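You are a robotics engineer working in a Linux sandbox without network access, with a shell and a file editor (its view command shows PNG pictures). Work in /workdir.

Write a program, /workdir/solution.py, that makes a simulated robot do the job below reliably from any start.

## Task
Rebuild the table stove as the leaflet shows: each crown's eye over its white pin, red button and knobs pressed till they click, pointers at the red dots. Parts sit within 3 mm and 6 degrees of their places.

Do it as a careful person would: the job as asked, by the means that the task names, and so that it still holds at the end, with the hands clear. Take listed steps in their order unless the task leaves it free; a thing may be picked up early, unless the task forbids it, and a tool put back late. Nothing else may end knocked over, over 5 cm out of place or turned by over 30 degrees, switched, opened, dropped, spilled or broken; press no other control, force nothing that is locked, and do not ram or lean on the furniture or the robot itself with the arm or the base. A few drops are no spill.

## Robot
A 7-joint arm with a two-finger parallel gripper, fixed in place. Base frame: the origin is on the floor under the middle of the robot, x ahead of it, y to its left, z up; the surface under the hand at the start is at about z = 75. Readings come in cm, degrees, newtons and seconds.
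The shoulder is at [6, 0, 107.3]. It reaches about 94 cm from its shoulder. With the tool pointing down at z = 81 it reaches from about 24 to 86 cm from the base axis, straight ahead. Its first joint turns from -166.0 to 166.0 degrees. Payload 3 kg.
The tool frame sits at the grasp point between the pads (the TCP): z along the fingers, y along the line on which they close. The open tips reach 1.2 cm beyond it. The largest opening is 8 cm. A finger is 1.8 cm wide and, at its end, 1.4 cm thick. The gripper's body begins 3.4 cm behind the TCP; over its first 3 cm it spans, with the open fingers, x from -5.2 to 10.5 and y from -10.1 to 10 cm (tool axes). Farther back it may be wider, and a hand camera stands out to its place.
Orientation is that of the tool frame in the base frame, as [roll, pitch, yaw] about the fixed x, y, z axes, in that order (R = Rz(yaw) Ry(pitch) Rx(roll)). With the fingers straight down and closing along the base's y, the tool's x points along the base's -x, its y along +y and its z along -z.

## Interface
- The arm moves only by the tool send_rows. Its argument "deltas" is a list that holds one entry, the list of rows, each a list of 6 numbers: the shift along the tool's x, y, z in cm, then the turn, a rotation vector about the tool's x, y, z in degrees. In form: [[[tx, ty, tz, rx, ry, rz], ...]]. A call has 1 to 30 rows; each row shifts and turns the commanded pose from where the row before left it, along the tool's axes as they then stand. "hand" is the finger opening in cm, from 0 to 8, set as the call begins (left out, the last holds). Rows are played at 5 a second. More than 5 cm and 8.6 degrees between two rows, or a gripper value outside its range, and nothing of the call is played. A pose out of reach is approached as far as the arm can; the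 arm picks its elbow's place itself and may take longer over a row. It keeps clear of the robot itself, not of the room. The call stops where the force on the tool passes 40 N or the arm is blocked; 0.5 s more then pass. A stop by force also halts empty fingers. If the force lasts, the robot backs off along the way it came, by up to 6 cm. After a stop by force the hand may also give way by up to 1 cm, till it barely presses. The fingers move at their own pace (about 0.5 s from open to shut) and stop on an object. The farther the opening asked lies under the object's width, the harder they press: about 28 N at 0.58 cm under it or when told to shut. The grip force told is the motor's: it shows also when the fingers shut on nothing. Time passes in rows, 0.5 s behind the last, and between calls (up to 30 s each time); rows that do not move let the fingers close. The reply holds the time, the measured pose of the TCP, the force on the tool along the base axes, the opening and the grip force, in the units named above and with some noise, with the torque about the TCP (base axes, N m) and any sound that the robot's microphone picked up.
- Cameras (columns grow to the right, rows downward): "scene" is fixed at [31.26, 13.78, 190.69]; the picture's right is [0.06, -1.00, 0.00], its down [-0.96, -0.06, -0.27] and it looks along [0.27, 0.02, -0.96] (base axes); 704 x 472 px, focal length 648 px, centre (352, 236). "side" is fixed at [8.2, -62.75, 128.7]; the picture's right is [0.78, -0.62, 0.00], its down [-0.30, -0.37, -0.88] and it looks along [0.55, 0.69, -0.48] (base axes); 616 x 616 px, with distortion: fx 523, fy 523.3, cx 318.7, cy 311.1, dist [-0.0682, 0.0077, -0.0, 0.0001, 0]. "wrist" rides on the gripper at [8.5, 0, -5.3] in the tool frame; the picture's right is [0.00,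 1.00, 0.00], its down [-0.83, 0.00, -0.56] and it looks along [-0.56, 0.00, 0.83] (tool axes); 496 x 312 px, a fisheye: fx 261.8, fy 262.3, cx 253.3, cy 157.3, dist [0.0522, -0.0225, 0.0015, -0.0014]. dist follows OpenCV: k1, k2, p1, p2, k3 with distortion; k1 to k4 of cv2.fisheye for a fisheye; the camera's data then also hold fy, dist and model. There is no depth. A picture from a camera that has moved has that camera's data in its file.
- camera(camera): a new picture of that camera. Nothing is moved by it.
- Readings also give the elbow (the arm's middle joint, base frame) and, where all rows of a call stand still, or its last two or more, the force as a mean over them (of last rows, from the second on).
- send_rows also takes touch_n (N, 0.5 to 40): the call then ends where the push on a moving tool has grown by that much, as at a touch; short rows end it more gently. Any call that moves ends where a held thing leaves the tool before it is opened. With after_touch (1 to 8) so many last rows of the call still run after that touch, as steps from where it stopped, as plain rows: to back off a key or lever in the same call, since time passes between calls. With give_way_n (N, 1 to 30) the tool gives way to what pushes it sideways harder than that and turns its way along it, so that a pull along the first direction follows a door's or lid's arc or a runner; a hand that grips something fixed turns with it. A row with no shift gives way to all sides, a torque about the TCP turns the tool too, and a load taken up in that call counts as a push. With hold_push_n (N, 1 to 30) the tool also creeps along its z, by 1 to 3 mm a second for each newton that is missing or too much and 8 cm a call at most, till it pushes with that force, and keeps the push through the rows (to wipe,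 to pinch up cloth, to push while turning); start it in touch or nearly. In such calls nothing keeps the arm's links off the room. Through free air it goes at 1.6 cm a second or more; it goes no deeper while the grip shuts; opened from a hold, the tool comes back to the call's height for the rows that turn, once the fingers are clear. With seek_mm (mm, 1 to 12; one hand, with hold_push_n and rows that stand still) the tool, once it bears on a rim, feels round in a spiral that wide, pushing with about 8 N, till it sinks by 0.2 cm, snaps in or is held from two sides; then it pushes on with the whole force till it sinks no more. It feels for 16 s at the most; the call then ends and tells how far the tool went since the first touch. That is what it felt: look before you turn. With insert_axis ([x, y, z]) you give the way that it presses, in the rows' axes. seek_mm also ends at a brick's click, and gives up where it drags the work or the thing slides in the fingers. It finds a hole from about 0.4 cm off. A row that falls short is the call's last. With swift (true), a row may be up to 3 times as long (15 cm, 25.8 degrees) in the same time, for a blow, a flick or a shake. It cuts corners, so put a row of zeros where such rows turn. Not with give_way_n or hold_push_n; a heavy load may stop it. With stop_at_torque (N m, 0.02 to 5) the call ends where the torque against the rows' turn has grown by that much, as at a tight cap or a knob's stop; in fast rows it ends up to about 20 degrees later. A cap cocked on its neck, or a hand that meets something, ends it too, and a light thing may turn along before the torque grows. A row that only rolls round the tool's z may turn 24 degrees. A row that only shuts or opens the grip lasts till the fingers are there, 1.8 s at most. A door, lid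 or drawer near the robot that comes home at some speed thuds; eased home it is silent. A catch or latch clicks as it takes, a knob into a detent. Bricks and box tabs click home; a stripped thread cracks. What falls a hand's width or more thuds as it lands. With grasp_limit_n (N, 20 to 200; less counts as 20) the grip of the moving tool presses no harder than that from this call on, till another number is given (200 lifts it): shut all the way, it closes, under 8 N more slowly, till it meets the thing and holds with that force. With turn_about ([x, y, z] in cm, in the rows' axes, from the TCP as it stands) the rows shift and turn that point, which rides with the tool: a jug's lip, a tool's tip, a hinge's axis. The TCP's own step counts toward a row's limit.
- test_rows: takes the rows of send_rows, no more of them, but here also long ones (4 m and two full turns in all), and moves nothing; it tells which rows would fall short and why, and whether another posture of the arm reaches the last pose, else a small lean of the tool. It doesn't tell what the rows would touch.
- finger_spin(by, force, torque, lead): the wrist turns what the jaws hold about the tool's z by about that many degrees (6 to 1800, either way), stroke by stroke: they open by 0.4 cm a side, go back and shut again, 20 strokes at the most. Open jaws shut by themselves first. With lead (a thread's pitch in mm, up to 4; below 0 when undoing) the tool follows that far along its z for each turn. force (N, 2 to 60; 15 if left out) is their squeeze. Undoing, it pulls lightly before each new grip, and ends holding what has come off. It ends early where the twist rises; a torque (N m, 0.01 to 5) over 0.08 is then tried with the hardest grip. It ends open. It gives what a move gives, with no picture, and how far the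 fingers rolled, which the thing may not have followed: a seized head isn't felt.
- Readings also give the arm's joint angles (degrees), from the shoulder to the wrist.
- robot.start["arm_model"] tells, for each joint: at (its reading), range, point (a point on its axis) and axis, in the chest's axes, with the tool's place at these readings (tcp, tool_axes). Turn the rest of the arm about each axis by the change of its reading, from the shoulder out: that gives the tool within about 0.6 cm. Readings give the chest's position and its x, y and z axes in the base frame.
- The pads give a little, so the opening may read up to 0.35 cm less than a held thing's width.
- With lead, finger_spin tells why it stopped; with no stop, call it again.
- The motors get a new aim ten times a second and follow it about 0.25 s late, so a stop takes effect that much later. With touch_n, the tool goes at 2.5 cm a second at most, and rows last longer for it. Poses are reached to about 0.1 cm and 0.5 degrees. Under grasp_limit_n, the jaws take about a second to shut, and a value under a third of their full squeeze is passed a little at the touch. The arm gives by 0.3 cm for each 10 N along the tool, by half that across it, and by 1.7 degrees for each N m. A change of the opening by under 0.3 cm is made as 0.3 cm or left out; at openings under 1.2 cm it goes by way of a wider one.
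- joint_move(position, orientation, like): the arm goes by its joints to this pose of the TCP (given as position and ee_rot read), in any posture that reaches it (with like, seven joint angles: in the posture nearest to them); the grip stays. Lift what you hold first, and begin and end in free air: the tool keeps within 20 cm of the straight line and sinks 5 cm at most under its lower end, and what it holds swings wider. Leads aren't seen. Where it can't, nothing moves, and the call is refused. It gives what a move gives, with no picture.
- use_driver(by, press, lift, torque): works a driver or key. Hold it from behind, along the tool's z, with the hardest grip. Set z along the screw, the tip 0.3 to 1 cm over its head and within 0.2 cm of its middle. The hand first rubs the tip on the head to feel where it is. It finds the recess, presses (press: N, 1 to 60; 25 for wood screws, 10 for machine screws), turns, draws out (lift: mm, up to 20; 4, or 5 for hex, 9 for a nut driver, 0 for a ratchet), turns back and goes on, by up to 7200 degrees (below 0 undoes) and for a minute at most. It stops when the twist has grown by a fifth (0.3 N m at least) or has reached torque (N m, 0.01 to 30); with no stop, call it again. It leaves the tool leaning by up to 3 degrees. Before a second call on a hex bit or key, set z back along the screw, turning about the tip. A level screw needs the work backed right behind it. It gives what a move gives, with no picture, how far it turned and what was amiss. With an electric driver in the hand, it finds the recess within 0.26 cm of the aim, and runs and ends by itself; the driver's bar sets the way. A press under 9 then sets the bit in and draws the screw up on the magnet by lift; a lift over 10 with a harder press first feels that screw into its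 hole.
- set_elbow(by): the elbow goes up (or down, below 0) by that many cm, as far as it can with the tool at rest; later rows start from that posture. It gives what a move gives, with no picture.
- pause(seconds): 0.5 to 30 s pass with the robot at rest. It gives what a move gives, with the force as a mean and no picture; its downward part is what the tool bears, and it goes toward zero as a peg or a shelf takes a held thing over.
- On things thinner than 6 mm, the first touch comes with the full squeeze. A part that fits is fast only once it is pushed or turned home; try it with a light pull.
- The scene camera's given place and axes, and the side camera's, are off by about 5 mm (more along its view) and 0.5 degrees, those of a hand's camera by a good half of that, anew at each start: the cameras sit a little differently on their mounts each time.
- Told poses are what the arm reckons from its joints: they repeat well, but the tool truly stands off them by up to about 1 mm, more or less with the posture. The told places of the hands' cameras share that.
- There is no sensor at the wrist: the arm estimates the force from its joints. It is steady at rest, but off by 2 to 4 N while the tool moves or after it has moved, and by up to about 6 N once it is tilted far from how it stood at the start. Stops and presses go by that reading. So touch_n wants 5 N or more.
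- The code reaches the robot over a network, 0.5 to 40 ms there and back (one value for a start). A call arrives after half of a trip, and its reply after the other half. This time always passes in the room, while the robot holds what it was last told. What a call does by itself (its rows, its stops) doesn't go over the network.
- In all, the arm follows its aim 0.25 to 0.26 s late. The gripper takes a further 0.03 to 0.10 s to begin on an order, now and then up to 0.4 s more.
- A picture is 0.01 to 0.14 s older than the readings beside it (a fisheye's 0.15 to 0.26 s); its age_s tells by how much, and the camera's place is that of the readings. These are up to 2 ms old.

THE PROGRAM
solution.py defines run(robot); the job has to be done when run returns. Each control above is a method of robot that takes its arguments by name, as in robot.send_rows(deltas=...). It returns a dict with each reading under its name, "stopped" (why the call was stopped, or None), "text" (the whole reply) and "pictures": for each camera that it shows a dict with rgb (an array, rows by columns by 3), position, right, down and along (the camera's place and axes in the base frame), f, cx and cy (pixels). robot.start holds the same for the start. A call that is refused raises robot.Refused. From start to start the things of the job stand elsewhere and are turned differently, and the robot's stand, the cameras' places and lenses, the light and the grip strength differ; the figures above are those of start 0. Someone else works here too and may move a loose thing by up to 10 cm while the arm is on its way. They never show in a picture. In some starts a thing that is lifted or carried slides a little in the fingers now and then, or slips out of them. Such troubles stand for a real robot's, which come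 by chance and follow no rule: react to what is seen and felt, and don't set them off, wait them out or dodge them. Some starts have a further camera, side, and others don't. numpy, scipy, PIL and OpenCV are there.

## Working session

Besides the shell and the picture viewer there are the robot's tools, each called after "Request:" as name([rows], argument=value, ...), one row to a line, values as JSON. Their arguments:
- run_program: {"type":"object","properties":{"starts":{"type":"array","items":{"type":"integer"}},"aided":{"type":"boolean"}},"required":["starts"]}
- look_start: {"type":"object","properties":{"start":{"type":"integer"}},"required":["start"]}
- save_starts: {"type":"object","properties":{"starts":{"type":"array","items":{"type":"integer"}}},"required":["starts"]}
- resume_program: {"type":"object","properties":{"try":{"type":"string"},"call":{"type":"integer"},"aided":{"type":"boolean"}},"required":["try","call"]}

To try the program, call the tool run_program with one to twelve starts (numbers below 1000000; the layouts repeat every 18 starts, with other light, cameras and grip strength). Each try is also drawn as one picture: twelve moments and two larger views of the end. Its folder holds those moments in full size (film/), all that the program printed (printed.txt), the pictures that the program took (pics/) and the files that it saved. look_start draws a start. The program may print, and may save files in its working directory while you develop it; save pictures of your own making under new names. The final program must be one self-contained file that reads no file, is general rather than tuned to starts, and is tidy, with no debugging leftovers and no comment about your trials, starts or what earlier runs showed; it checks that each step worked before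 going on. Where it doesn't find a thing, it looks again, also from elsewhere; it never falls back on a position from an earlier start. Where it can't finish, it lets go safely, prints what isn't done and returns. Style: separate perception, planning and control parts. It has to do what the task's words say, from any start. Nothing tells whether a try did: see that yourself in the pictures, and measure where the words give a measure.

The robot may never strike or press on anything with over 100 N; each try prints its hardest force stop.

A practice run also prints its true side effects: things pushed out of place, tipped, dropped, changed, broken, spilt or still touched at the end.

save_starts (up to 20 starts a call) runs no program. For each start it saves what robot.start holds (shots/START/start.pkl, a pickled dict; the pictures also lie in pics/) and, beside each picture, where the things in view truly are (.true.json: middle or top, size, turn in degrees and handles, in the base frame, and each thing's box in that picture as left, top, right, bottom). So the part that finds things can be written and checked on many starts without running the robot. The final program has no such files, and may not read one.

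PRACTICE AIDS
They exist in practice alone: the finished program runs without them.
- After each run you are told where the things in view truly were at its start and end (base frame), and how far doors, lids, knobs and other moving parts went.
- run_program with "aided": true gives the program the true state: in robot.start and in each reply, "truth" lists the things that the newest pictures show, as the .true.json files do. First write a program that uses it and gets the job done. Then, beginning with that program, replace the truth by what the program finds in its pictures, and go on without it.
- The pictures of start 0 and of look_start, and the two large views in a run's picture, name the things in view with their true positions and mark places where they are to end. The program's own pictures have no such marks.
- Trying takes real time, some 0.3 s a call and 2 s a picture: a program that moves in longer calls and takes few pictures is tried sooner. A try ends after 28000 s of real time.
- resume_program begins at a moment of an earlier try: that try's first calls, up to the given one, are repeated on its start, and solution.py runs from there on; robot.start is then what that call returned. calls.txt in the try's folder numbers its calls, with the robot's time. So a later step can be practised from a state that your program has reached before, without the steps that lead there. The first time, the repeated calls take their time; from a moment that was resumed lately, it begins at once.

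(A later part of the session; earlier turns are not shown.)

View /workdir/v/a.png

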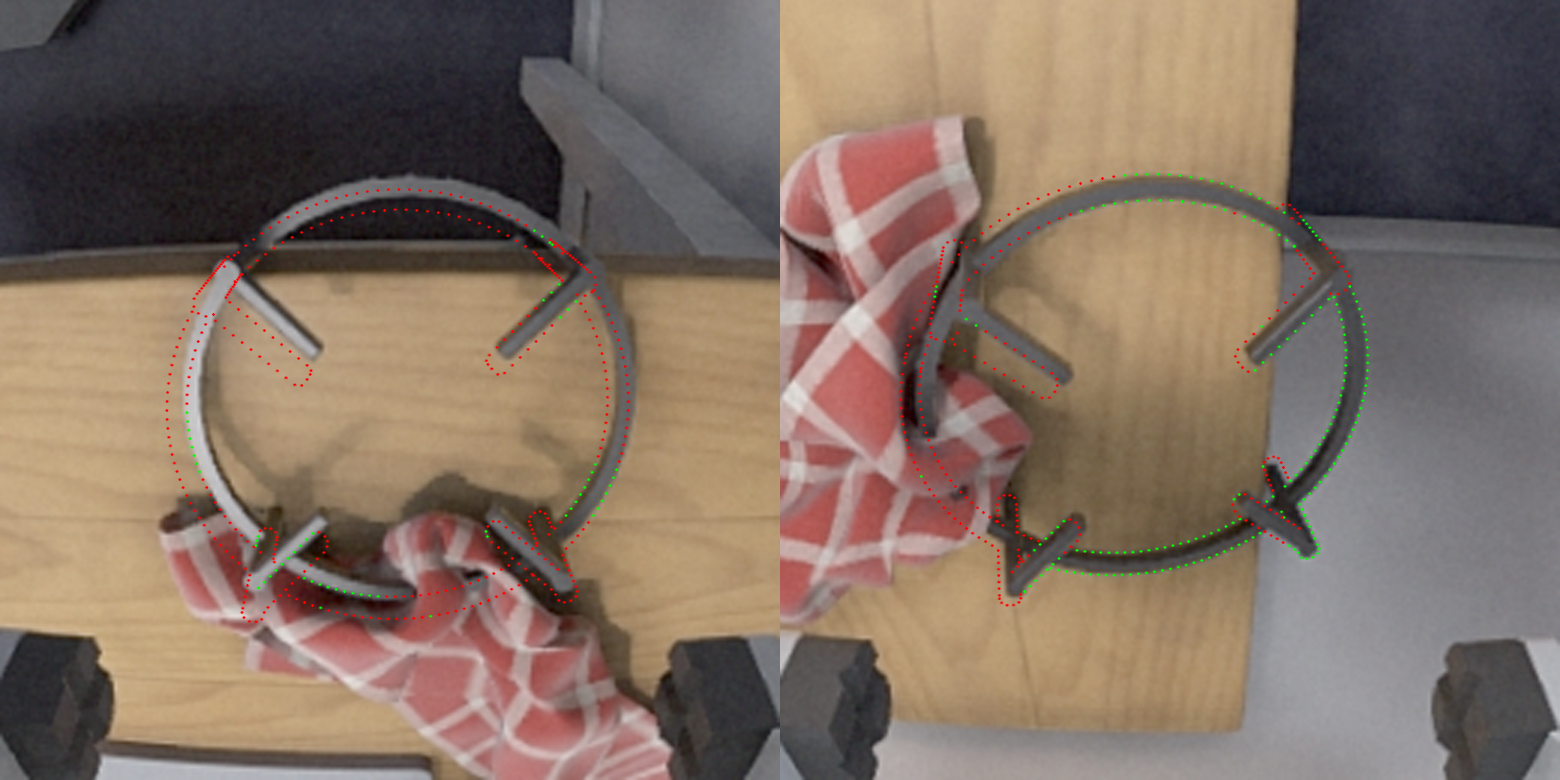

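```bash
cd /workdir; wc -l src/*.py; cat build.sh; cat src/0_head.py src/a_geometry.py src/b_models.py
```

```text
    19 src/0_head.py
   285 src/a_geometry.py
   147 src/b_models.py
   253 src/c_camera.py
   484 src/d_perception.py
   483 src/e_planning.py
   157 src/f_control.py
   657 src/g_task.py
  2485 total
#!/bin/bash
cd /workdir
python - "$@" <<'P'
import glob,sys
parts=[open(f).read().strip('\n') for f in sorted(glob.glob('src/*.py'))]
if len(sys.argv)>1: parts.append(open('dev/tail.py').read())
open('solution.py','w').write('\n\n\n'.join(parts)+'\n')
P
python -c "
import time;t=time.time()
import solution;print('import',round(time.time()-t,1))"
"""Rebuild the table stove in the leaflet's order.

The things are found by fitting edge models to the pictures of the scene camera
and the wrist camera.  Each part is taken with a grasp that also suits its seat,
measured in the hand, seated by touch and checked by sight.
"""

import collections
import copy
import functools
import itertools
import math
from typing import NamedTuple

import cv2
import numpy as np
from numpy.lib.stride_tricks import sliding_window_view
from scipy.ndimage import maximum_filter1d
from scipy.spatial.transform import Rotation
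# ============================================================================
# Geometry: rigid poses and solids (lengths in cm, poses as 4 x 4 matrices)
# ============================================================================

UP = np.array([0.0, 0.0, 1.0])


def pose(position=(0, 0, 0), rotation=None):
    T = np.eye(4)
    T[:3, 3] = position
    if rotation is not None:
        T[:3, :3] = rotation
    return T


def shift(x=0.0, y=0.0, z=0.0):
    return pose((x, y, z))


def turn(axis, degrees):
    """Rotation about the coordinate axis "x", "y" or "z"."""
    c, s = math.cos(math.radians(degrees)), math.sin(math.radians(degrees))
    i, j = {"x": (1, 2), "y": (2, 0), "z": (0, 1)}[axis]
    T = np.eye(4)
    T[i, i], T[i, j], T[j, i], T[j, j] = c, -s, s, c
    return T


def twist(vector):
    """Pose from a shift and a rotation vector in radians."""
    return pose(vector[:3], Rotation.from_rotvec(vector[3:]).as_matrix())


def untwist(T):
    return np.r_[T[:3, 3], Rotation.from_matrix(T[:3, :3]).as_rotvec()]


def rigid(T):
    """The pose without the rounding errors that long products gather."""
    return twist(untwist(T))


def inverse(T):
    return pose(-T[:3, :3].T @ T[:3, 3], T[:3, :3].T)


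def carry(T, points):
    return np.asarray(points) @ T[:3, :3].T + T[:3, 3]


def unit(v):
    return v / (np.linalg.norm(v, axis=-1, keepdims=True) + 1e-12)


def gap(A, B):
    """Distance (cm) and angle (degrees) between two poses."""
    d = untwist(inverse(A) @ B)
    return np.linalg.norm(d[:3]), math.degrees(np.linalg.norm(d[3:]))


def angle_between(a, b):
    return math.degrees(math.acos(np.clip(unit(a) @ unit(b), -1, 1)))


def lean_of(T):
    return angle_between(T[:3, 2], UP)


def yaw_of(T):
    return math.degrees(math.atan2(T[1, 0] - T[0, 1], T[0, 0] + T[1, 1]))


def wrap(degrees, period=360.0):
    return (degrees + period / 2) % period - period / 2


def blend(A, B, share):
    return A @ twist(untwist(inverse(A) @ B) * share)


def spread(length, step):
    """Evenly spaced shares of an interval, about one step apart."""
    n = max(1, int(length / step + 0.6))
    return (np.arange(n) + 0.5) / n


class Solid:
    """A piece of a model, placed by `frame`.

    `tone` tells whether its outline is darker (-1) or lighter (+1) than what
    lies behind it (0: either); `trust` weighs its edges in a fit.  `edges`
    gives rows of point, tangent, outward direction and an outline flag.
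    """

    def __init__(self, frame, tone, trust):
        self.frame = np.eye(4) if frame is None else frame
        self.back = inverse(self.frame)
        self.tone, self.trust = tone, trust

    def moved(self, T):
        solid = copy.copy(self)
        solid.frame, solid.back = T @ self.frame, inverse(T @ self.frame)
        return solid


class Lathe(Solid):
    """A turned solid; its (radius, height) profile runs counter-clockwise."""

    def __init__(self, profile, frame=None, tone=0, trust=1.0, creases=()):
        super().__init__(frame, tone, trust)
        self.start = np.array(profile, float)
        self.run = np.roll(self.start, -1, axis=0) - self.start
        self.normal = unit(self.run[:, ::-1] * [1, -1])
        self.creases = creases
        low, high = self.start[:, 1].min(), self.start[:, 1].max()
        self.middle = np.array([0, 0, (low + high) / 2])
        self.bound = math.hypot(self.start[:, 0].max(), (high - low) / 2)

    def edges(self, eye, step):
        rows = []
        for k, (r, z) in enumerate(self.start):
            if r > 0:
                rows.append(self._rim(k, r, z, eye, step))
            if abs(self.run[k, 1]) > 1e-6 and r + self.run[k, 0] / 2 > 0:
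                rows.append(self._limbs(k, eye, step))
        return np.vstack(rows)

    def _rim(self, k, r, z, eye, step):
        a = 2 * np.pi * spread(max(2 * np.pi * r, 10 * step), step)
        radial = np.c_[np.cos(a), np.sin(a), 0 * a]
        point = radial * r + UP * z
        n0, n1 = (radial * n[0] + UP * n[1] for n in (self.normal[k - 1], self.normal[k]))
        front0, front1 = (np.sum(n * (eye - point), axis=1) > 0 for n in (n0, n1))
        outline = front0 != front1
        keep = outline | (front0 & front1 & (k in self.creases))
        along = np.c_[-radial[:, 1], radial[:, 0], 0 * a]
        return np.c_[point, along, unit(n0 + n1), outline][keep]

    def _limbs(self, k, eye, step):
        (r, z), (nr, nz) = self.start[k], self.normal[k]
        cosine = (nr * r + nz * (z - eye[2])) / (nr * math.hypot(*eye[:2]) + 1e-9)
        length = np.linalg.norm(self.run[k])
        if abs(cosine) >= 1 or nr < 0 or length < step / 2:
            return np.empty((0, 10))
        rows, share = [], spread(length, step)[:, None]
        for side in (-1, 1):
            a = math.atan2(eye[1], eye[0]) + side * math.acos(cosine)
            radial = np.array([math.cos(a), math.sin(a), 0])
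            run = radial * self.run[k, 0] + UP * self.run[k, 1]
            rest = np.r_[unit(run), radial * nr + UP * nz, 1]
            rows.append(np.c_[radial * r + UP * z + share * run, np.tile(rest, (len(share), 1))])
        return np.vstack(rows)

    def hides(self, points, eye):
        """Which points the solid hides from the eye."""
        p, d = points[:, :, None], (eye - points)[:, :, None]
        (r0, z0), (dr, dz) = self.start.T, self.run.T
        dz = np.where(np.abs(dz) < 1e-4, 1e-4, dz)
        a, b = r0 + dr / dz * (p[:, 2] - z0), dr / dz * d[:, 2]
        qa = d[:, 0] ** 2 + d[:, 1] ** 2 - b * b
        qb = p[:, 0] * d[:, 0] + p[:, 1] * d[:, 1] - a * b
        square = qb * qb - qa * (p[:, 0] ** 2 + p[:, 1] ** 2 - a * a)
        root = np.sqrt(np.maximum(square, 0))
        hit = np.zeros(len(points), bool)
        for sign in (-1, 1):
            t = (sign * root - qb) / (qa + 1e-12)
            share = (p[:, 2] + t * d[:, 2] - z0) / dz
            hit |= ((square > 0) & (t > 0) & (t < 1) & (share >= 0) & (share <= 1)).any(axis=1)
        return hit

    def distance(self, points):
        """Signed distance of points from the surface."""
        q = np.c_[np.hypot(points[:, 0], points[:, 1]), points[:, 2]][:, None] - self.start
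        share = np.clip((q * self.run).sum(2) / (self.run ** 2).sum(1), 0, 1)
        far = np.linalg.norm(q - share[:, :, None] * self.run, axis=2)
        far[:, self.start[:, 0] + self.run[:, 0] / 2 <= 0] = np.inf
        rise = q[:, :, 1] / np.where(self.run[:, 1] == 0, 1e-12, self.run[:, 1])
        crossings = ((rise >= 0) & (rise < 1) & (q[:, :, 0] < rise * self.run[:, 0])).sum(1)
        return far.min(1) * np.where(crossings % 2, -1, 1)

    def skin(self, step):
        """Points spread over the surface."""
        rows = []
        for start, run in zip(self.start, self.run):
            count = math.ceil(np.linalg.norm(run) / step)
            for r, z in start + np.arange(count)[:, None] / count * run:
                a = 2 * np.pi * spread(2 * np.pi * r + step, step)
                rows.append(np.c_[r * np.cos(a), r * np.sin(a), z + 0 * a])
        return np.vstack(rows)


class Box(Solid):
    """A box between two corners of its frame."""

    def __init__(self, low, high, frame=None, tone=0, trust=1.0, creases=False):
        super().__init__(frame, tone, trust)
        self.middle = (np.array(high, float) + low) / 2
        self.half = np.abs(np.array(high, float) - low) / 2
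        self.bound = np.linalg.norm(self.half)
        self.creases = creases

    def edges(self, eye, step):
        rows, axes = [np.empty((0, 10))], np.eye(3)
        for k, si, sj in itertools.product(range(3), (-1, 1), (-1, 1)):
            i, j = (k + 1) % 3, (k + 2) % 3
            out = si * axes[i] + sj * axes[j]
            centre = self.middle + out * self.half
            front_i, front_j = si * (eye - centre)[i] > 0, sj * (eye - centre)[j] > 0
            outline = front_i != front_j
            if (outline or (front_i and self.creases)) and self.half[k] > step / 4:
                offset = (2 * spread(2 * self.half[k], step) - 1)[:, None] * self.half[k]
                rest = np.r_[axes[k], unit(out), outline]
                rows.append(np.c_[centre + offset * axes[k], np.tile(rest, (len(offset), 1))])
        return np.vstack(rows)

    def hides(self, points, eye):
        d = eye - points
        d[np.abs(d) < 1e-9] = 1e-9
        t0, t1 = (self.middle - self.half - points) / d, (self.middle + self.half - points) / d
        enter, leave = np.minimum(t0, t1).max(1), np.maximum(t0, t1).min(1)
        return (enter < leave) & (leave > 0) & (enter < 1)

    def distance(self, points):
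        q = np.abs(points - self.middle) - self.half

    def skin(self, step):
        ticks = [np.linspace(-1, 1, math.ceil(2 * h / step) + 1) for h in self.half]
        grid = np.stack(np.meshgrid(*ticks), -1).reshape(-1, 3)
        return self.middle + grid[np.abs(grid).max(1) > 0.999] * self.half


def disc(radius, low, high, **look):
    return Lathe([(0, low), (radius, low), (radius, high), (0, high)], **look)


def tube(inner, outer, low, high, **look):
    return Lathe([(inner, low), (outer, low), (outer, high), (inner, high)], **look)


class Model:
    """Solids that move as one."""

    def __init__(self, solids):
        self.solids = solids
        self.centres = np.array([carry(s.frame, s.middle) for s in solids])
        self.bounds = np.array([s.bound for s in solids])
        self.bound = (np.linalg.norm(self.centres, axis=1) + self.bounds).max()

    def edges(self, eye, step):
        """Edge samples facing the eye: point, tangent, outward, tone, trust."""
        rows = []
        for s in self.solids:
            if s.trust > 0:
                e, R = s.edges(carry(s.back, eye), step), s.frame[:3, :3]
                rows.append(np.c_[carry(s.frame, e[:, :3]), e[:, 3:6] @ R.T, e[:, 6:9] @ R.T,
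                                  e[:, 9] * s.tone, s.trust * (0.5 + 0.5 * e[:, 9])])
        return np.vstack(rows)

    def hides(self, points, eye):
        hidden = np.zeros(len(points), bool)
        rays, offsets = unit(points - eye), self.centres - eye
        aside = (offsets ** 2).sum(1) - (rays @ offsets.T) ** 2
        for s, near in zip(self.solids, (aside < self.bounds ** 2).T):
            near = near & ~hidden
            if near.any():
                hidden[near] = s.hides(carry(s.back, points[near]), carry(s.back, eye))
        return hidden

    def distance(self, points, limit):
        """Distance of each point from the model, up to a limit."""
        least = np.full(len(points), float(limit))
        for s, centre in zip(self.solids, self.centres):
            near = ((points - centre) ** 2).sum(1) < (s.bound + limit) ** 2
            if near.any():
                least[near] = np.minimum(least[near], s.distance(carry(s.back, points[near])))
        return least

    def skin(self, step):
        return np.vstack([carry(s.frame, s.skin(step)) for s in self.solids])


@functools.cache
def cloud_of(model, step):
    return model.skin(step)
# ============================================================================
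# Models: the stove, its parts, the things around it and the hand
# ============================================================================
# The stove's frame lies in the middle of its top, y towards the burners.  A
# part's frame lies in the middle of its foot, y towards its eye or pointer.

TABLE_LEVEL = 75.0
STOVE_HALF, STOVE_HEIGHT = np.array([18.0, 12.0]), 5.55
BOARD_HALF, BOARD_HEIGHT = np.array([43.0, 16.5]), 1.2
LARGE_BURNER, SMALL_BURNER = shift(-8.8, 3.3), shift(8.8, 3.3)
KNOB_SPINDLES, BUTTON_SPINDLE = (shift(-8.8, -8.4), shift(8.8, -8.4)), shift(0, -8.4)
QUARTERS = [turn("z", angle) for angle in (45, 135, 225, 315)]


def burner(frame, cup, bore, pin):
    cup_profile = [(bore, 0.4), (cup, 0.4), (cup, 1.4), (bore, 1.4)]
    return [disc(3.9, 0, 0.4, frame=frame, tone=-1),
            Lathe(cup_profile, frame, trust=0.6, creases=(2, 3)),
            disc(0.22, 0.4, 2.0, frame=frame @ shift(y=pin), trust=0.6),
            *(tube(0.475, 0.8, 0, 0.7, frame=frame @ q @ shift(7), tone=-1) for q in QUARTERS)]


def spindle(frame, height):
    return Lathe([(0, 0), (0.3, 0), (0.3, height - 0.1), (0.2, height), (0, height)], frame, tone=-1)


def dial(frame):
    dots = ((90, 2.75, 0.46), (150, 2.55, 0.27), (185, 2.55, 0.2), (220, 2.55, 0.155))
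    return [spindle(frame, 1.4),
            *(disc(r, 0, 0.02, frame=frame @ turn("z", a) @ shift(d), tone=-1) for a, d, r in dots)]


def slab(half, low, high, **look):
    return Box((*-half, low), (*half, high), **look)


FITTINGS = Model([*burner(LARGE_BURNER, 2.2, 1.6, 3.3), *burner(SMALL_BURNER, 1.8, 1.21, 2.6),
                  *dial(KNOB_SPINDLES[0]), *dial(KNOB_SPINDLES[1]), spindle(BUTTON_SPINDLE, 1.0)])
STOVE_BODY = Model([slab(STOVE_HALF, -STOVE_HEIGHT, 0), Box((10.3, 12, -4), (11.7, 13.8, -1.6), trust=0)])
STOVE_SKETCH = Model([*FITTINGS.solids, slab(STOVE_HALF, -0.4, -0.1)])
BOARD = Model([slab(BOARD_HALF, -BOARD_HEIGHT, 0)])
TABLE = Model([Box((-200, -200, 0), (200, 200, TABLE_LEVEL))])
TABLE_MIDDLE = Model([Box((-58, -37, -20), (58, 37, -BOARD_HEIGHT))])  # in the board's frame
TABLE_EDGE = Model([Box((-12, 0, -0.02), (12, 0.02, 0))])
LEAFLET = Model([Box((-21, 0, -0.2), (21, 31, 0), turn("x", 62))])


def ring_solids():
    profile = [(4.07, 0), (5.15, 0), (5.965, 1.55), (5.71, 1.55), (4.93, 0.25), (4.07, 0.25)]
    return [Lathe(profile, creases=(2, 3, 4, 5))]


def crown_solids(radius, spigot, hole, eye):
    profile = [(0, 0), (spigot, 0), (spigot, 0.9), (radius, 0.9), (radius, 1.3), (radius - 0.025, 2.1),
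               (hole, 2.1), (hole, 1.3), (0, 1.3)]
    return [Lathe(profile, creases=(6,)), tube(0.34, 0.66, 0.88, 1.3, frame=shift(y=eye), trust=2.0)]


def lid_solids(radius, spigot):
    profile = [(0, 0), (spigot, 0), (spigot, 0.7), (radius, 0.7), (radius, 1.39), (radius - 0.5, 1.48), (0, 1.5)]
    return [Lathe(profile)]


def support_solids():
    posts = [disc(0.345, 0, 4.62, frame=q @ shift(7.02), tone=-1) for q in QUARTERS]
    arms = [Box((3.65, -0.23, 3.95), (7, 0.23, 4.56), q, tone=-1) for q in QUARTERS]
    return [tube(6.75, 7.25, 1.7, 2.34, tone=-1), *posts, *arms]


def knob_solids():
    return [disc(1.8, 0, 0.8, tone=-1),
            Box((-0.6, -1.7, 0.8), (0.6, 1.7, 1.5), tone=-1, trust=0.3),
            Box((-0.55, -1.68, 1.5), (0.55, 1.68, 2.5), tone=-1),
            Box((-0.18, 0.3, 2.53), (0.18, 1.55, 2.55), tone=1, trust=3.0)]


def button_solids():
    profile = [(0.38, 0), (0.895, 0), (0.895, 1.62), (0.7, 1.8), (0, 1.8), (0, 1.0), (0.3, 1.0), (0.3, 0.1)]
    return [Lathe(profile, creases=(0,))]


def is_neutral(r, g, b):
    return np.abs(r - b) < 0.2 * (r + b) + 6


def is_brass(r, g, b):
    return (g - b > 0.36 * (g + b)) & (r - g < 0.27 * (r + g)) & (r > g)


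def is_red(r, g, b):
    return r - g > 0.29 * (r + g)


class Kind:
    """A kind of part: a round core, marks that show its turn, and after how many degrees these repeat."""

    def __init__(self, name, solids, hue, period=0):
        self.name, self.hue, self.period = name, hue, period
        self.model, self.core = Model(solids), Model(solids[:1])
        self.marks = Model(solids[1:]) if period else None
        self.cloud = self.model.skin(0.35)
        self.middle = self.core.centres[0]
        self.radius = np.hypot(*self.core.skin(1).T[:2]).max()
        self.wide = self.radius > 5


RING = Kind("drip ring", ring_solids(), is_neutral)
LARGE_CROWN = Kind("large crown", crown_solids(2.8, 1.47, 1.25, 3.3), is_brass, 360)
SMALL_CROWN = Kind("small crown", crown_solids(2.1, 1.07, 0.86, 2.6), is_brass, 360)
LARGE_LID = Kind("large lid", lid_solids(2.79, 1.15), is_neutral)
SMALL_LID = Kind("small lid", lid_solids(2.09, 0.77), is_neutral)
SUPPORT = Kind("pan support", support_solids(), is_neutral, 90)
KNOB = Kind("knob", knob_solids(), is_neutral, 360)
BUTTON = Kind("red button", button_solids(), is_red)

LEAFLET_STEPS = [
    ("left drip ring", RING, LARGE_BURNER), ("right drip ring", RING, SMALL_BURNER),
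    ("large crown", LARGE_CROWN, LARGE_BURNER @ shift(z=0.45)),
    ("small crown", SMALL_CROWN, SMALL_BURNER @ shift(z=0.45)),
    ("large lid", LARGE_LID, LARGE_BURNER @ shift(z=1.78)),
    ("small lid", SMALL_LID, SMALL_BURNER @ shift(z=1.78)),
    ("left pan support", SUPPORT, LARGE_BURNER), ("right pan support", SUPPORT, SMALL_BURNER),
    ("left knob", KNOB, KNOB_SPINDLES[0]), ("right knob", KNOB, KNOB_SPINDLES[1]),
    ("red button", BUTTON, BUTTON_SPINDLE)]


@functools.cache
def fingers(opening):
    sides = [(s * opening / 2, s) for s in (-1, 1)]
    return Model([*(Box((-0.9, y, -0.6), (0.9, y + 1.4 * s, 1.2)) for y, s in sides),
                  *(Box((-1.05, y + 0.8 * s, -3.4), (1.05, y + 2.65 * s, -0.6)) for y, s in sides)])


def finger_shadow(opening):
    """The fingers with a margin, for masking them out of pictures."""
    sides = [(s * opening / 2, s) for s in (-1, 1)]
    return Model([*(Box((-1.0, y - 0.1 * s, -1.2), (1.0, y + 1.55 * s, 1.3)) for y, s in sides),
                  *(Box((-1.2, y + 0.3 * s, -4.0), (1.2, y + 2.9 * s, -0.8)) for y, s in sides)])


PALM = Model([Box((-2.05, -10.2, -6.5), (2.05, 10.2, -3.4)),
              Box((-2.5, -10.3, -13.5), (2.5, 10.3, -6.5)),
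              Box((-5.2, -1.5, -8.3), (-2.5, 1.5, -4.6)),
              Box((-1.4, -1.4, -2.7), (1.4, 1.4, 0.2), shift(8.6, 0, -5.45) @ turn("y", -34.3)),
              Box((2.5, -0.6, -9.8), (9, 0.6, -6.5)),
              Box((-3.7, -9.5, -14.5), (3.7, 0, -10.3)),
              disc(4.7, -30, -10.3)])
```

```bash
cd /workdir; cat src/c_camera.py
```

```text
# ============================================================================
# Perception: pictures, and fitting a model's edges to them
# ============================================================================

GAMMA = 2.2
EDGE_NOISE = 0.6
FINE = (5, 3.5, 2.5, 2, 1.5)  # pixels within which edges are sought, round by round
COARSE, SWEEPING = (6, 5, 4, 3, 2, 1.5), (14, 10, 7, *FINE)
GREY_AND_HUES = np.array([[1 / 3, 0.6, 0.35], [1 / 3, 0.0, -0.7], [1 / 3, -0.6, 0.35]], np.float32)


class View:
    """A picture, the camera that took it, and what is known to block it."""

    def __init__(self, picture, correction=None):
        self.rgb = np.asarray(picture["rgb"], np.float32)
        self.told = pose(picture["position"],
                         Rotation.from_matrix(np.column_stack(
                             [picture["right"], picture["down"], picture["along"]])).as_matrix())
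        self.place(self.told if correction is None else self.told @ correction)
        self.focal = np.array([picture["f"], picture.get("fy", picture["f"])])
        self.centre = np.array([picture["cx"], picture["cy"]]) - 0.5
        self.fisheye = picture.get("model") == "fisheye"
        dist = np.r_[picture.get("dist", []), np.zeros(5)]
        self.radial = dist[:4] if self.fisheye else np.r_[dist[[0, 1, 4]], 0]
        self.blockers, self.fields = [], {}
        self.signal = cv2.GaussianBlur((self.rgb / 255) ** GAMMA, (0, 0), 0.7) @ GREY_AND_HUES
        grey = cv2.GaussianBlur(self.rgb.mean(2), (0, 0), 0.7)
        self.grain = float(np.median(np.abs(np.diff(grey, axis=1)))) + 0.15

    def place(self, frame):
        self.frame, self.back, self.eye = frame, inverse(frame), frame[:3, 3]

    def behind(self, bodies):
        """The same view with further bodies, as (model, pose), in the way."""
        view = copy.copy(self)
        view.blockers = [*self.blockers, *bodies]
        return view

    def distortion(self, radius):
        s, k = radius * radius, self.radial
        return 1 + s * (k[0] + s * (k[1] + s * (k[2] + s * k[3])))

    def project(self, points):
        p = carry(self.back, points)
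        aside = np.hypot(p[..., 0], p[..., 1]) + 1e-9
        angle = np.arctan2(aside, p[..., 2])
        radius = np.minimum(angle, 1.5) if self.fisheye else np.tan(np.minimum(angle, 0.96))
        return p[..., :2] * (radius * self.distortion(radius) / aside)[..., None] * self.focal + self.centre

    def at_level(self, pixels, level):
        """The points at a height that the pixels show."""
        offset = (np.asarray(pixels) - self.centre) / self.focal
        radius = seen = np.linalg.norm(offset, axis=-1, keepdims=True)
        for _ in range(6):
            radius = seen / self.distortion(radius)
        angle = radius if self.fisheye else np.arctan(radius)
        rays = np.concatenate([unit(offset) * np.sin(angle), np.cos(angle)], axis=-1) @ self.frame[:3, :3].T
        return self.eye + rays * (level - self.eye[2]) / np.minimum(rays[..., 2:], -0.05)

    def contains(self, pixels, margin=4):
        size = np.array(self.rgb.shape[1::-1])
        return ((pixels > margin) & (pixels < size - 1 - margin)).all(axis=-1)

    def pick(self, image, points):
        """The values of an image, as large as the picture, where the points appear."""
        columns, rows = np.round(self.project(points)).astype(int).T
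        return image[rows, columns]

    def sees(self, points):
        seen = self.contains(self.project(points))
        for model, T in self.blockers:
            if seen.any():
                back = inverse(T)
                seen[seen] = ~model.hides(carry(back, points[seen]), carry(back, self.eye))
        return seen

    def pixel_size(self, point):
        return np.linalg.norm(point - self.eye) / self.focal[0]

    def brush(self, size):
        """A round kernel that is about `size` cm wide on the table in the middle of the picture."""
        width = 2 * max(1, round(size / 2 / self.pixel_size(self.at_level(self.centre, TABLE_LEVEL)))) + 1
        return cv2.getStructuringElement(cv2.MORPH_ELLIPSE, (width, width))

    def field(self, stride):
        """Edge directions at every stride-th pixel, as complex numbers of doubled angle."""
        if stride not in self.fields:
            image = cv2.GaussianBlur(self.rgb, (0, 0), 0.6 * stride)[::stride, ::stride] @ GREY_AND_HUES
            gx, gy = (cv2.Sobel(image, cv2.CV_32F, dx, 1 - dx) / 8 for dx in (1, 0))
            z = ((gx + 1j * gy) ** 2).sum(2)
            z /= np.abs(z) + (2.0 + self.grain / stride) ** 2
            self.fields[stride] = cv2.GaussianBlur(z.real, (0, 0), 0.6) + 1j * cv2.GaussianBlur(z.imag, (0, 0), 0.6)
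        return self.fields[stride]


def sample(image, pixels):
    pixels = np.asarray(pixels, np.float32)
    return cv2.remap(image, pixels, None, cv2.INTER_CUBIC, borderMode=cv2.BORDER_REPLICATE)


class Outline:
    """The edges that a model at pose T shows in a view."""

    def __init__(self, model, T, view, spacing=2.5):
        eye = carry(inverse(T), view.eye)
        e = model.edges(eye, spacing * view.pixel_size(T[:3, 3]))
        lifted = e[:, :3] + 0.02 * e[:, 6:9] + 0.03 * unit(eye - e[:, :3])
        seen = ~model.hides(lifted, eye)
        self.whole = max(1.0, e[seen, 10].sum())
        seen[seen] = view.sees(carry(T, lifted[seen]))
        self.view, e = view, e[seen]
        self.points, self.tone, self.trust = e[:, :3], e[:, 9], e[:, 10]
        pixels = self.pixels(T)
        along, out = (view.project(carry(T, self.points + 0.01 * e[:, k:k + 3])) - pixels for k in (3, 6))
        self.normal = unit(along[:, ::-1] * [1, -1])
        self.normal *= np.where((self.normal * out).sum(1) < 0, -1, 1)[:, None]
        self.merit, self.target = np.zeros(len(e)), pixels
        self.links = [(np.linalg.norm(pixels[k:] - pixels[:-k], axis=1) < (k + 0.6) * spacing)
                      & ((self.normal[k:] * self.normal[:-k]).sum(1) > 0.96) for k in (1, 2)]

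    def pool(self, values):
        """Average each sample's values with those of its neighbours along the edge."""
        total, count = values.copy(), np.ones(len(values))
        for k, linked in enumerate(self.links, 1):
            total[k:][linked] += values[:-k][linked]
            total[:-k][linked] += values[k:][linked]
            count[k:] += linked
            count[:-k] += linked
        return total / count[:, None, None], count[:, None]

    def pixels(self, T):
        return self.view.project(carry(T, self.points))

    def search(self, T, reach):
        """Find the picture's edge across each sample, up to `reach` pixels away."""
        if len(self.points) == 0:
            return self
        offsets = np.arange(-reach - 1.5, reach + 1.51, 0.5)
        pixels, along = self.pixels(T), self.normal[:, ::-1] * [1, -1]
        line = pixels[:, None] + offsets[:, None] * self.normal[:, None]
        left, mid, right = (sample(self.view.signal, line + s * along[:, None]) for s in (-1, 0, 1))
        (profile, count), (across, _) = self.pool((left + mid + right) / 3), self.pool(left - right)
        slope = profile[:, 2:] - profile[:, :-2]
        size = np.linalg.norm(slope, axis=2)
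        skew = np.linalg.norm(across, axis=2)[:, 1:-1] / 2
        level = np.maximum(profile[:, 1:-1, 0], 0.002)
        grey = 255 * level ** (1 / GAMMA)
        contrast = size * grey / (GAMMA * level) / (2 * self.view.grain / np.sqrt(count) + 0.012 * grey)
        merit = contrast ** 2 / (1 + contrast ** 2) * size ** 2 / (size ** 2 + 4 * skew ** 2 + 1e-6)
        merit *= np.where(slope[:, :, 0] * self.tone[:, None] > 0.3 * size, 0.15, 1.0)
        before, at, after = size[:, :-2], size[:, 1:-1], size[:, 2:]
        merit = merit[:, 1:-1] * ((at >= before) & (at > after))
        where = offsets[2:-2] + 0.25 * (before - after) / np.minimum(before - 2 * at + after, -1e-6)
        best = np.argmax(merit * contrast[:, 1:-1] ** 0.3 * np.exp(-(offsets[2:-2] / reach) ** 2), axis=1)
        rows = np.arange(len(best))
        self.merit = merit[rows, best]
        self.target = pixels + np.where(self.merit > 0, where[rows, best], 0)[:, None] * self.normal
        return self

    def misses(self, T):
        return ((self.target - self.pixels(T)) * self.normal).sum(1)

    def slopes(self, T, about):
        """Change of each sample's place across its edge with a twist in the model's frame `about`."""
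        pixels = self.pixels(T)
        by_shift = np.column_stack([
            ((self.view.project(carry(T, self.points + 0.01 * axis)) - pixels) * self.normal).sum(1)
            for axis in about[:3, :3].T]) / 0.01
        return np.c_[by_shift, np.cross(carry(inverse(about), self.points), by_shift)]

    def weights(self, misses, reach):
        return self.trust * self.merit / (1 + (misses / max(0.6 * reach, 0.8)) ** 2) ** 2 / EDGE_NOISE ** 2

    def agreement(self, T):
        return (self.trust * self.merit * np.exp(-(self.misses(T) / 1.0) ** 2)).sum()


class Fit(NamedTuple):
    pose: np.ndarray
    score: float


def by_score(fits):
    return sorted(fits, key=lambda f: -f.score)


def leeway(x, y, z, roll, pitch, yaw):
    """Standard deviations of a pose, in cm and degrees."""
    return np.r_[x, y, z, np.radians([roll, pitch, yaw])]


def rate(model, T, views, least=0.35):
    """Share of the model's visible edges that the pictures confirm."""
    outlines = [Outline(model, T, view).search(T, 1.5) for view in views]
    seen = max(sum(o.trust.sum() for o in outlines), least * min(o.whole for o in outlines))
    return sum(o.agreement(T) for o in outlines) / seen


def share_in_sight(model, T, views):
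    """The largest share of a model's edges that one of the views could show."""
    return max(o.trust.sum() / o.whole for o in (Outline(model, T, view) for view in views))


def fit(model, guess, views, slack, about=np.eye(4), reaches=FINE, least=0.35):
    """Move the model, within `slack` of the guess, till its edges lie on those of the pictures."""
    guess, about = rigid(guess), rigid(about)
    T, back = guess, inverse(about)
    for reach in reaches:
        outlines = [Outline(model, T, view).search(T, reach) for view in views]
        slopes = np.vstack([o.slopes(T, about) for o in outlines])
        for _ in range(2):
            misses = [o.misses(T) for o in outlines]
            weighted = slopes.T * np.concatenate([o.weights(m, reach) for o, m in zip(outlines, misses)])
            strain = untwist(back @ inverse(guess) @ T @ about) / slack ** 2
            pull = weighted @ np.concatenate(misses) - strain
            T = T @ about @ twist(np.linalg.solve(weighted @ slopes + np.diag(slack ** -2.0), pull)) @ back
    return Fit(T, rate(model, T, views, least))


def match(model, T, view, span, stride=1, peaks=1):
    """Slide the model's outline up to `span` cm over the picture; list the best places."""
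    outline = Outline(model, T, view, 2.5 * stride)
    if len(outline.points) == 0:
        return [Fit(T, 0.0)]
    reach = math.ceil(span / view.pixel_size(T[:3, 3]) / stride)
    windows = sliding_window_view(np.pad(view.field(stride), reach + 1), (2 * reach + 1,) * 2)
    columns, rows = np.round(outline.pixels(T) / stride).astype(int).T + 1
    weights = outline.trust * (outline.normal @ [1, -1j]) ** 2 / max(outline.trust.sum(), 0.6 * outline.whole)
    scores = np.tensordot(weights.astype(np.complex64), windows[rows, columns], 1).real.copy()
    rows, columns = np.nonzero(scores >= cv2.dilate(scores, np.ones((9, 9))))
    best = np.argsort(-scores[rows, columns])[:peaks]
    places = view.at_level(view.project(T[:3, 3]) + (np.c_[columns, rows][best] - reach) * stride, T[2, 3])
    return [Fit(pose(place, T[:3, :3]), float(score)) for place, score in zip(places, scores[rows, columns][best])]


def triangulate(matches, views):
    """The point nearest to each view's line of sight to its match."""
    normal, pull = np.zeros((3, 3)), np.zeros(3)
    for (T, score), view in zip(matches, views):
        ray = unit(T[:3, 3] - view.eye)
        across = (np.eye(3) - np.outer(ray, ray) + 0.05 * np.outer(UP, UP)) * max(score, 0.01) ** 2
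        normal, pull = normal + across, pull + across @ T[:3, 3]
    return np.linalg.solve(normal, pull)


def best_fits(model, guesses, views, span, slack, stride=1, keep=4, **options):
    """Match each guess, fit the most promising ones and return them, the best first."""
    matched = []
    for guess in guesses:
        matches = [match(model, guess, view, span, stride)[0] for view in views]
        matched.append(Fit(pose(triangulate(matches, views), guess[:3, :3]), sum(m.score for m in matches)))
    return by_score(fit(model, T, views, slack, **options) for T, _ in by_score(matched)[:keep])
```

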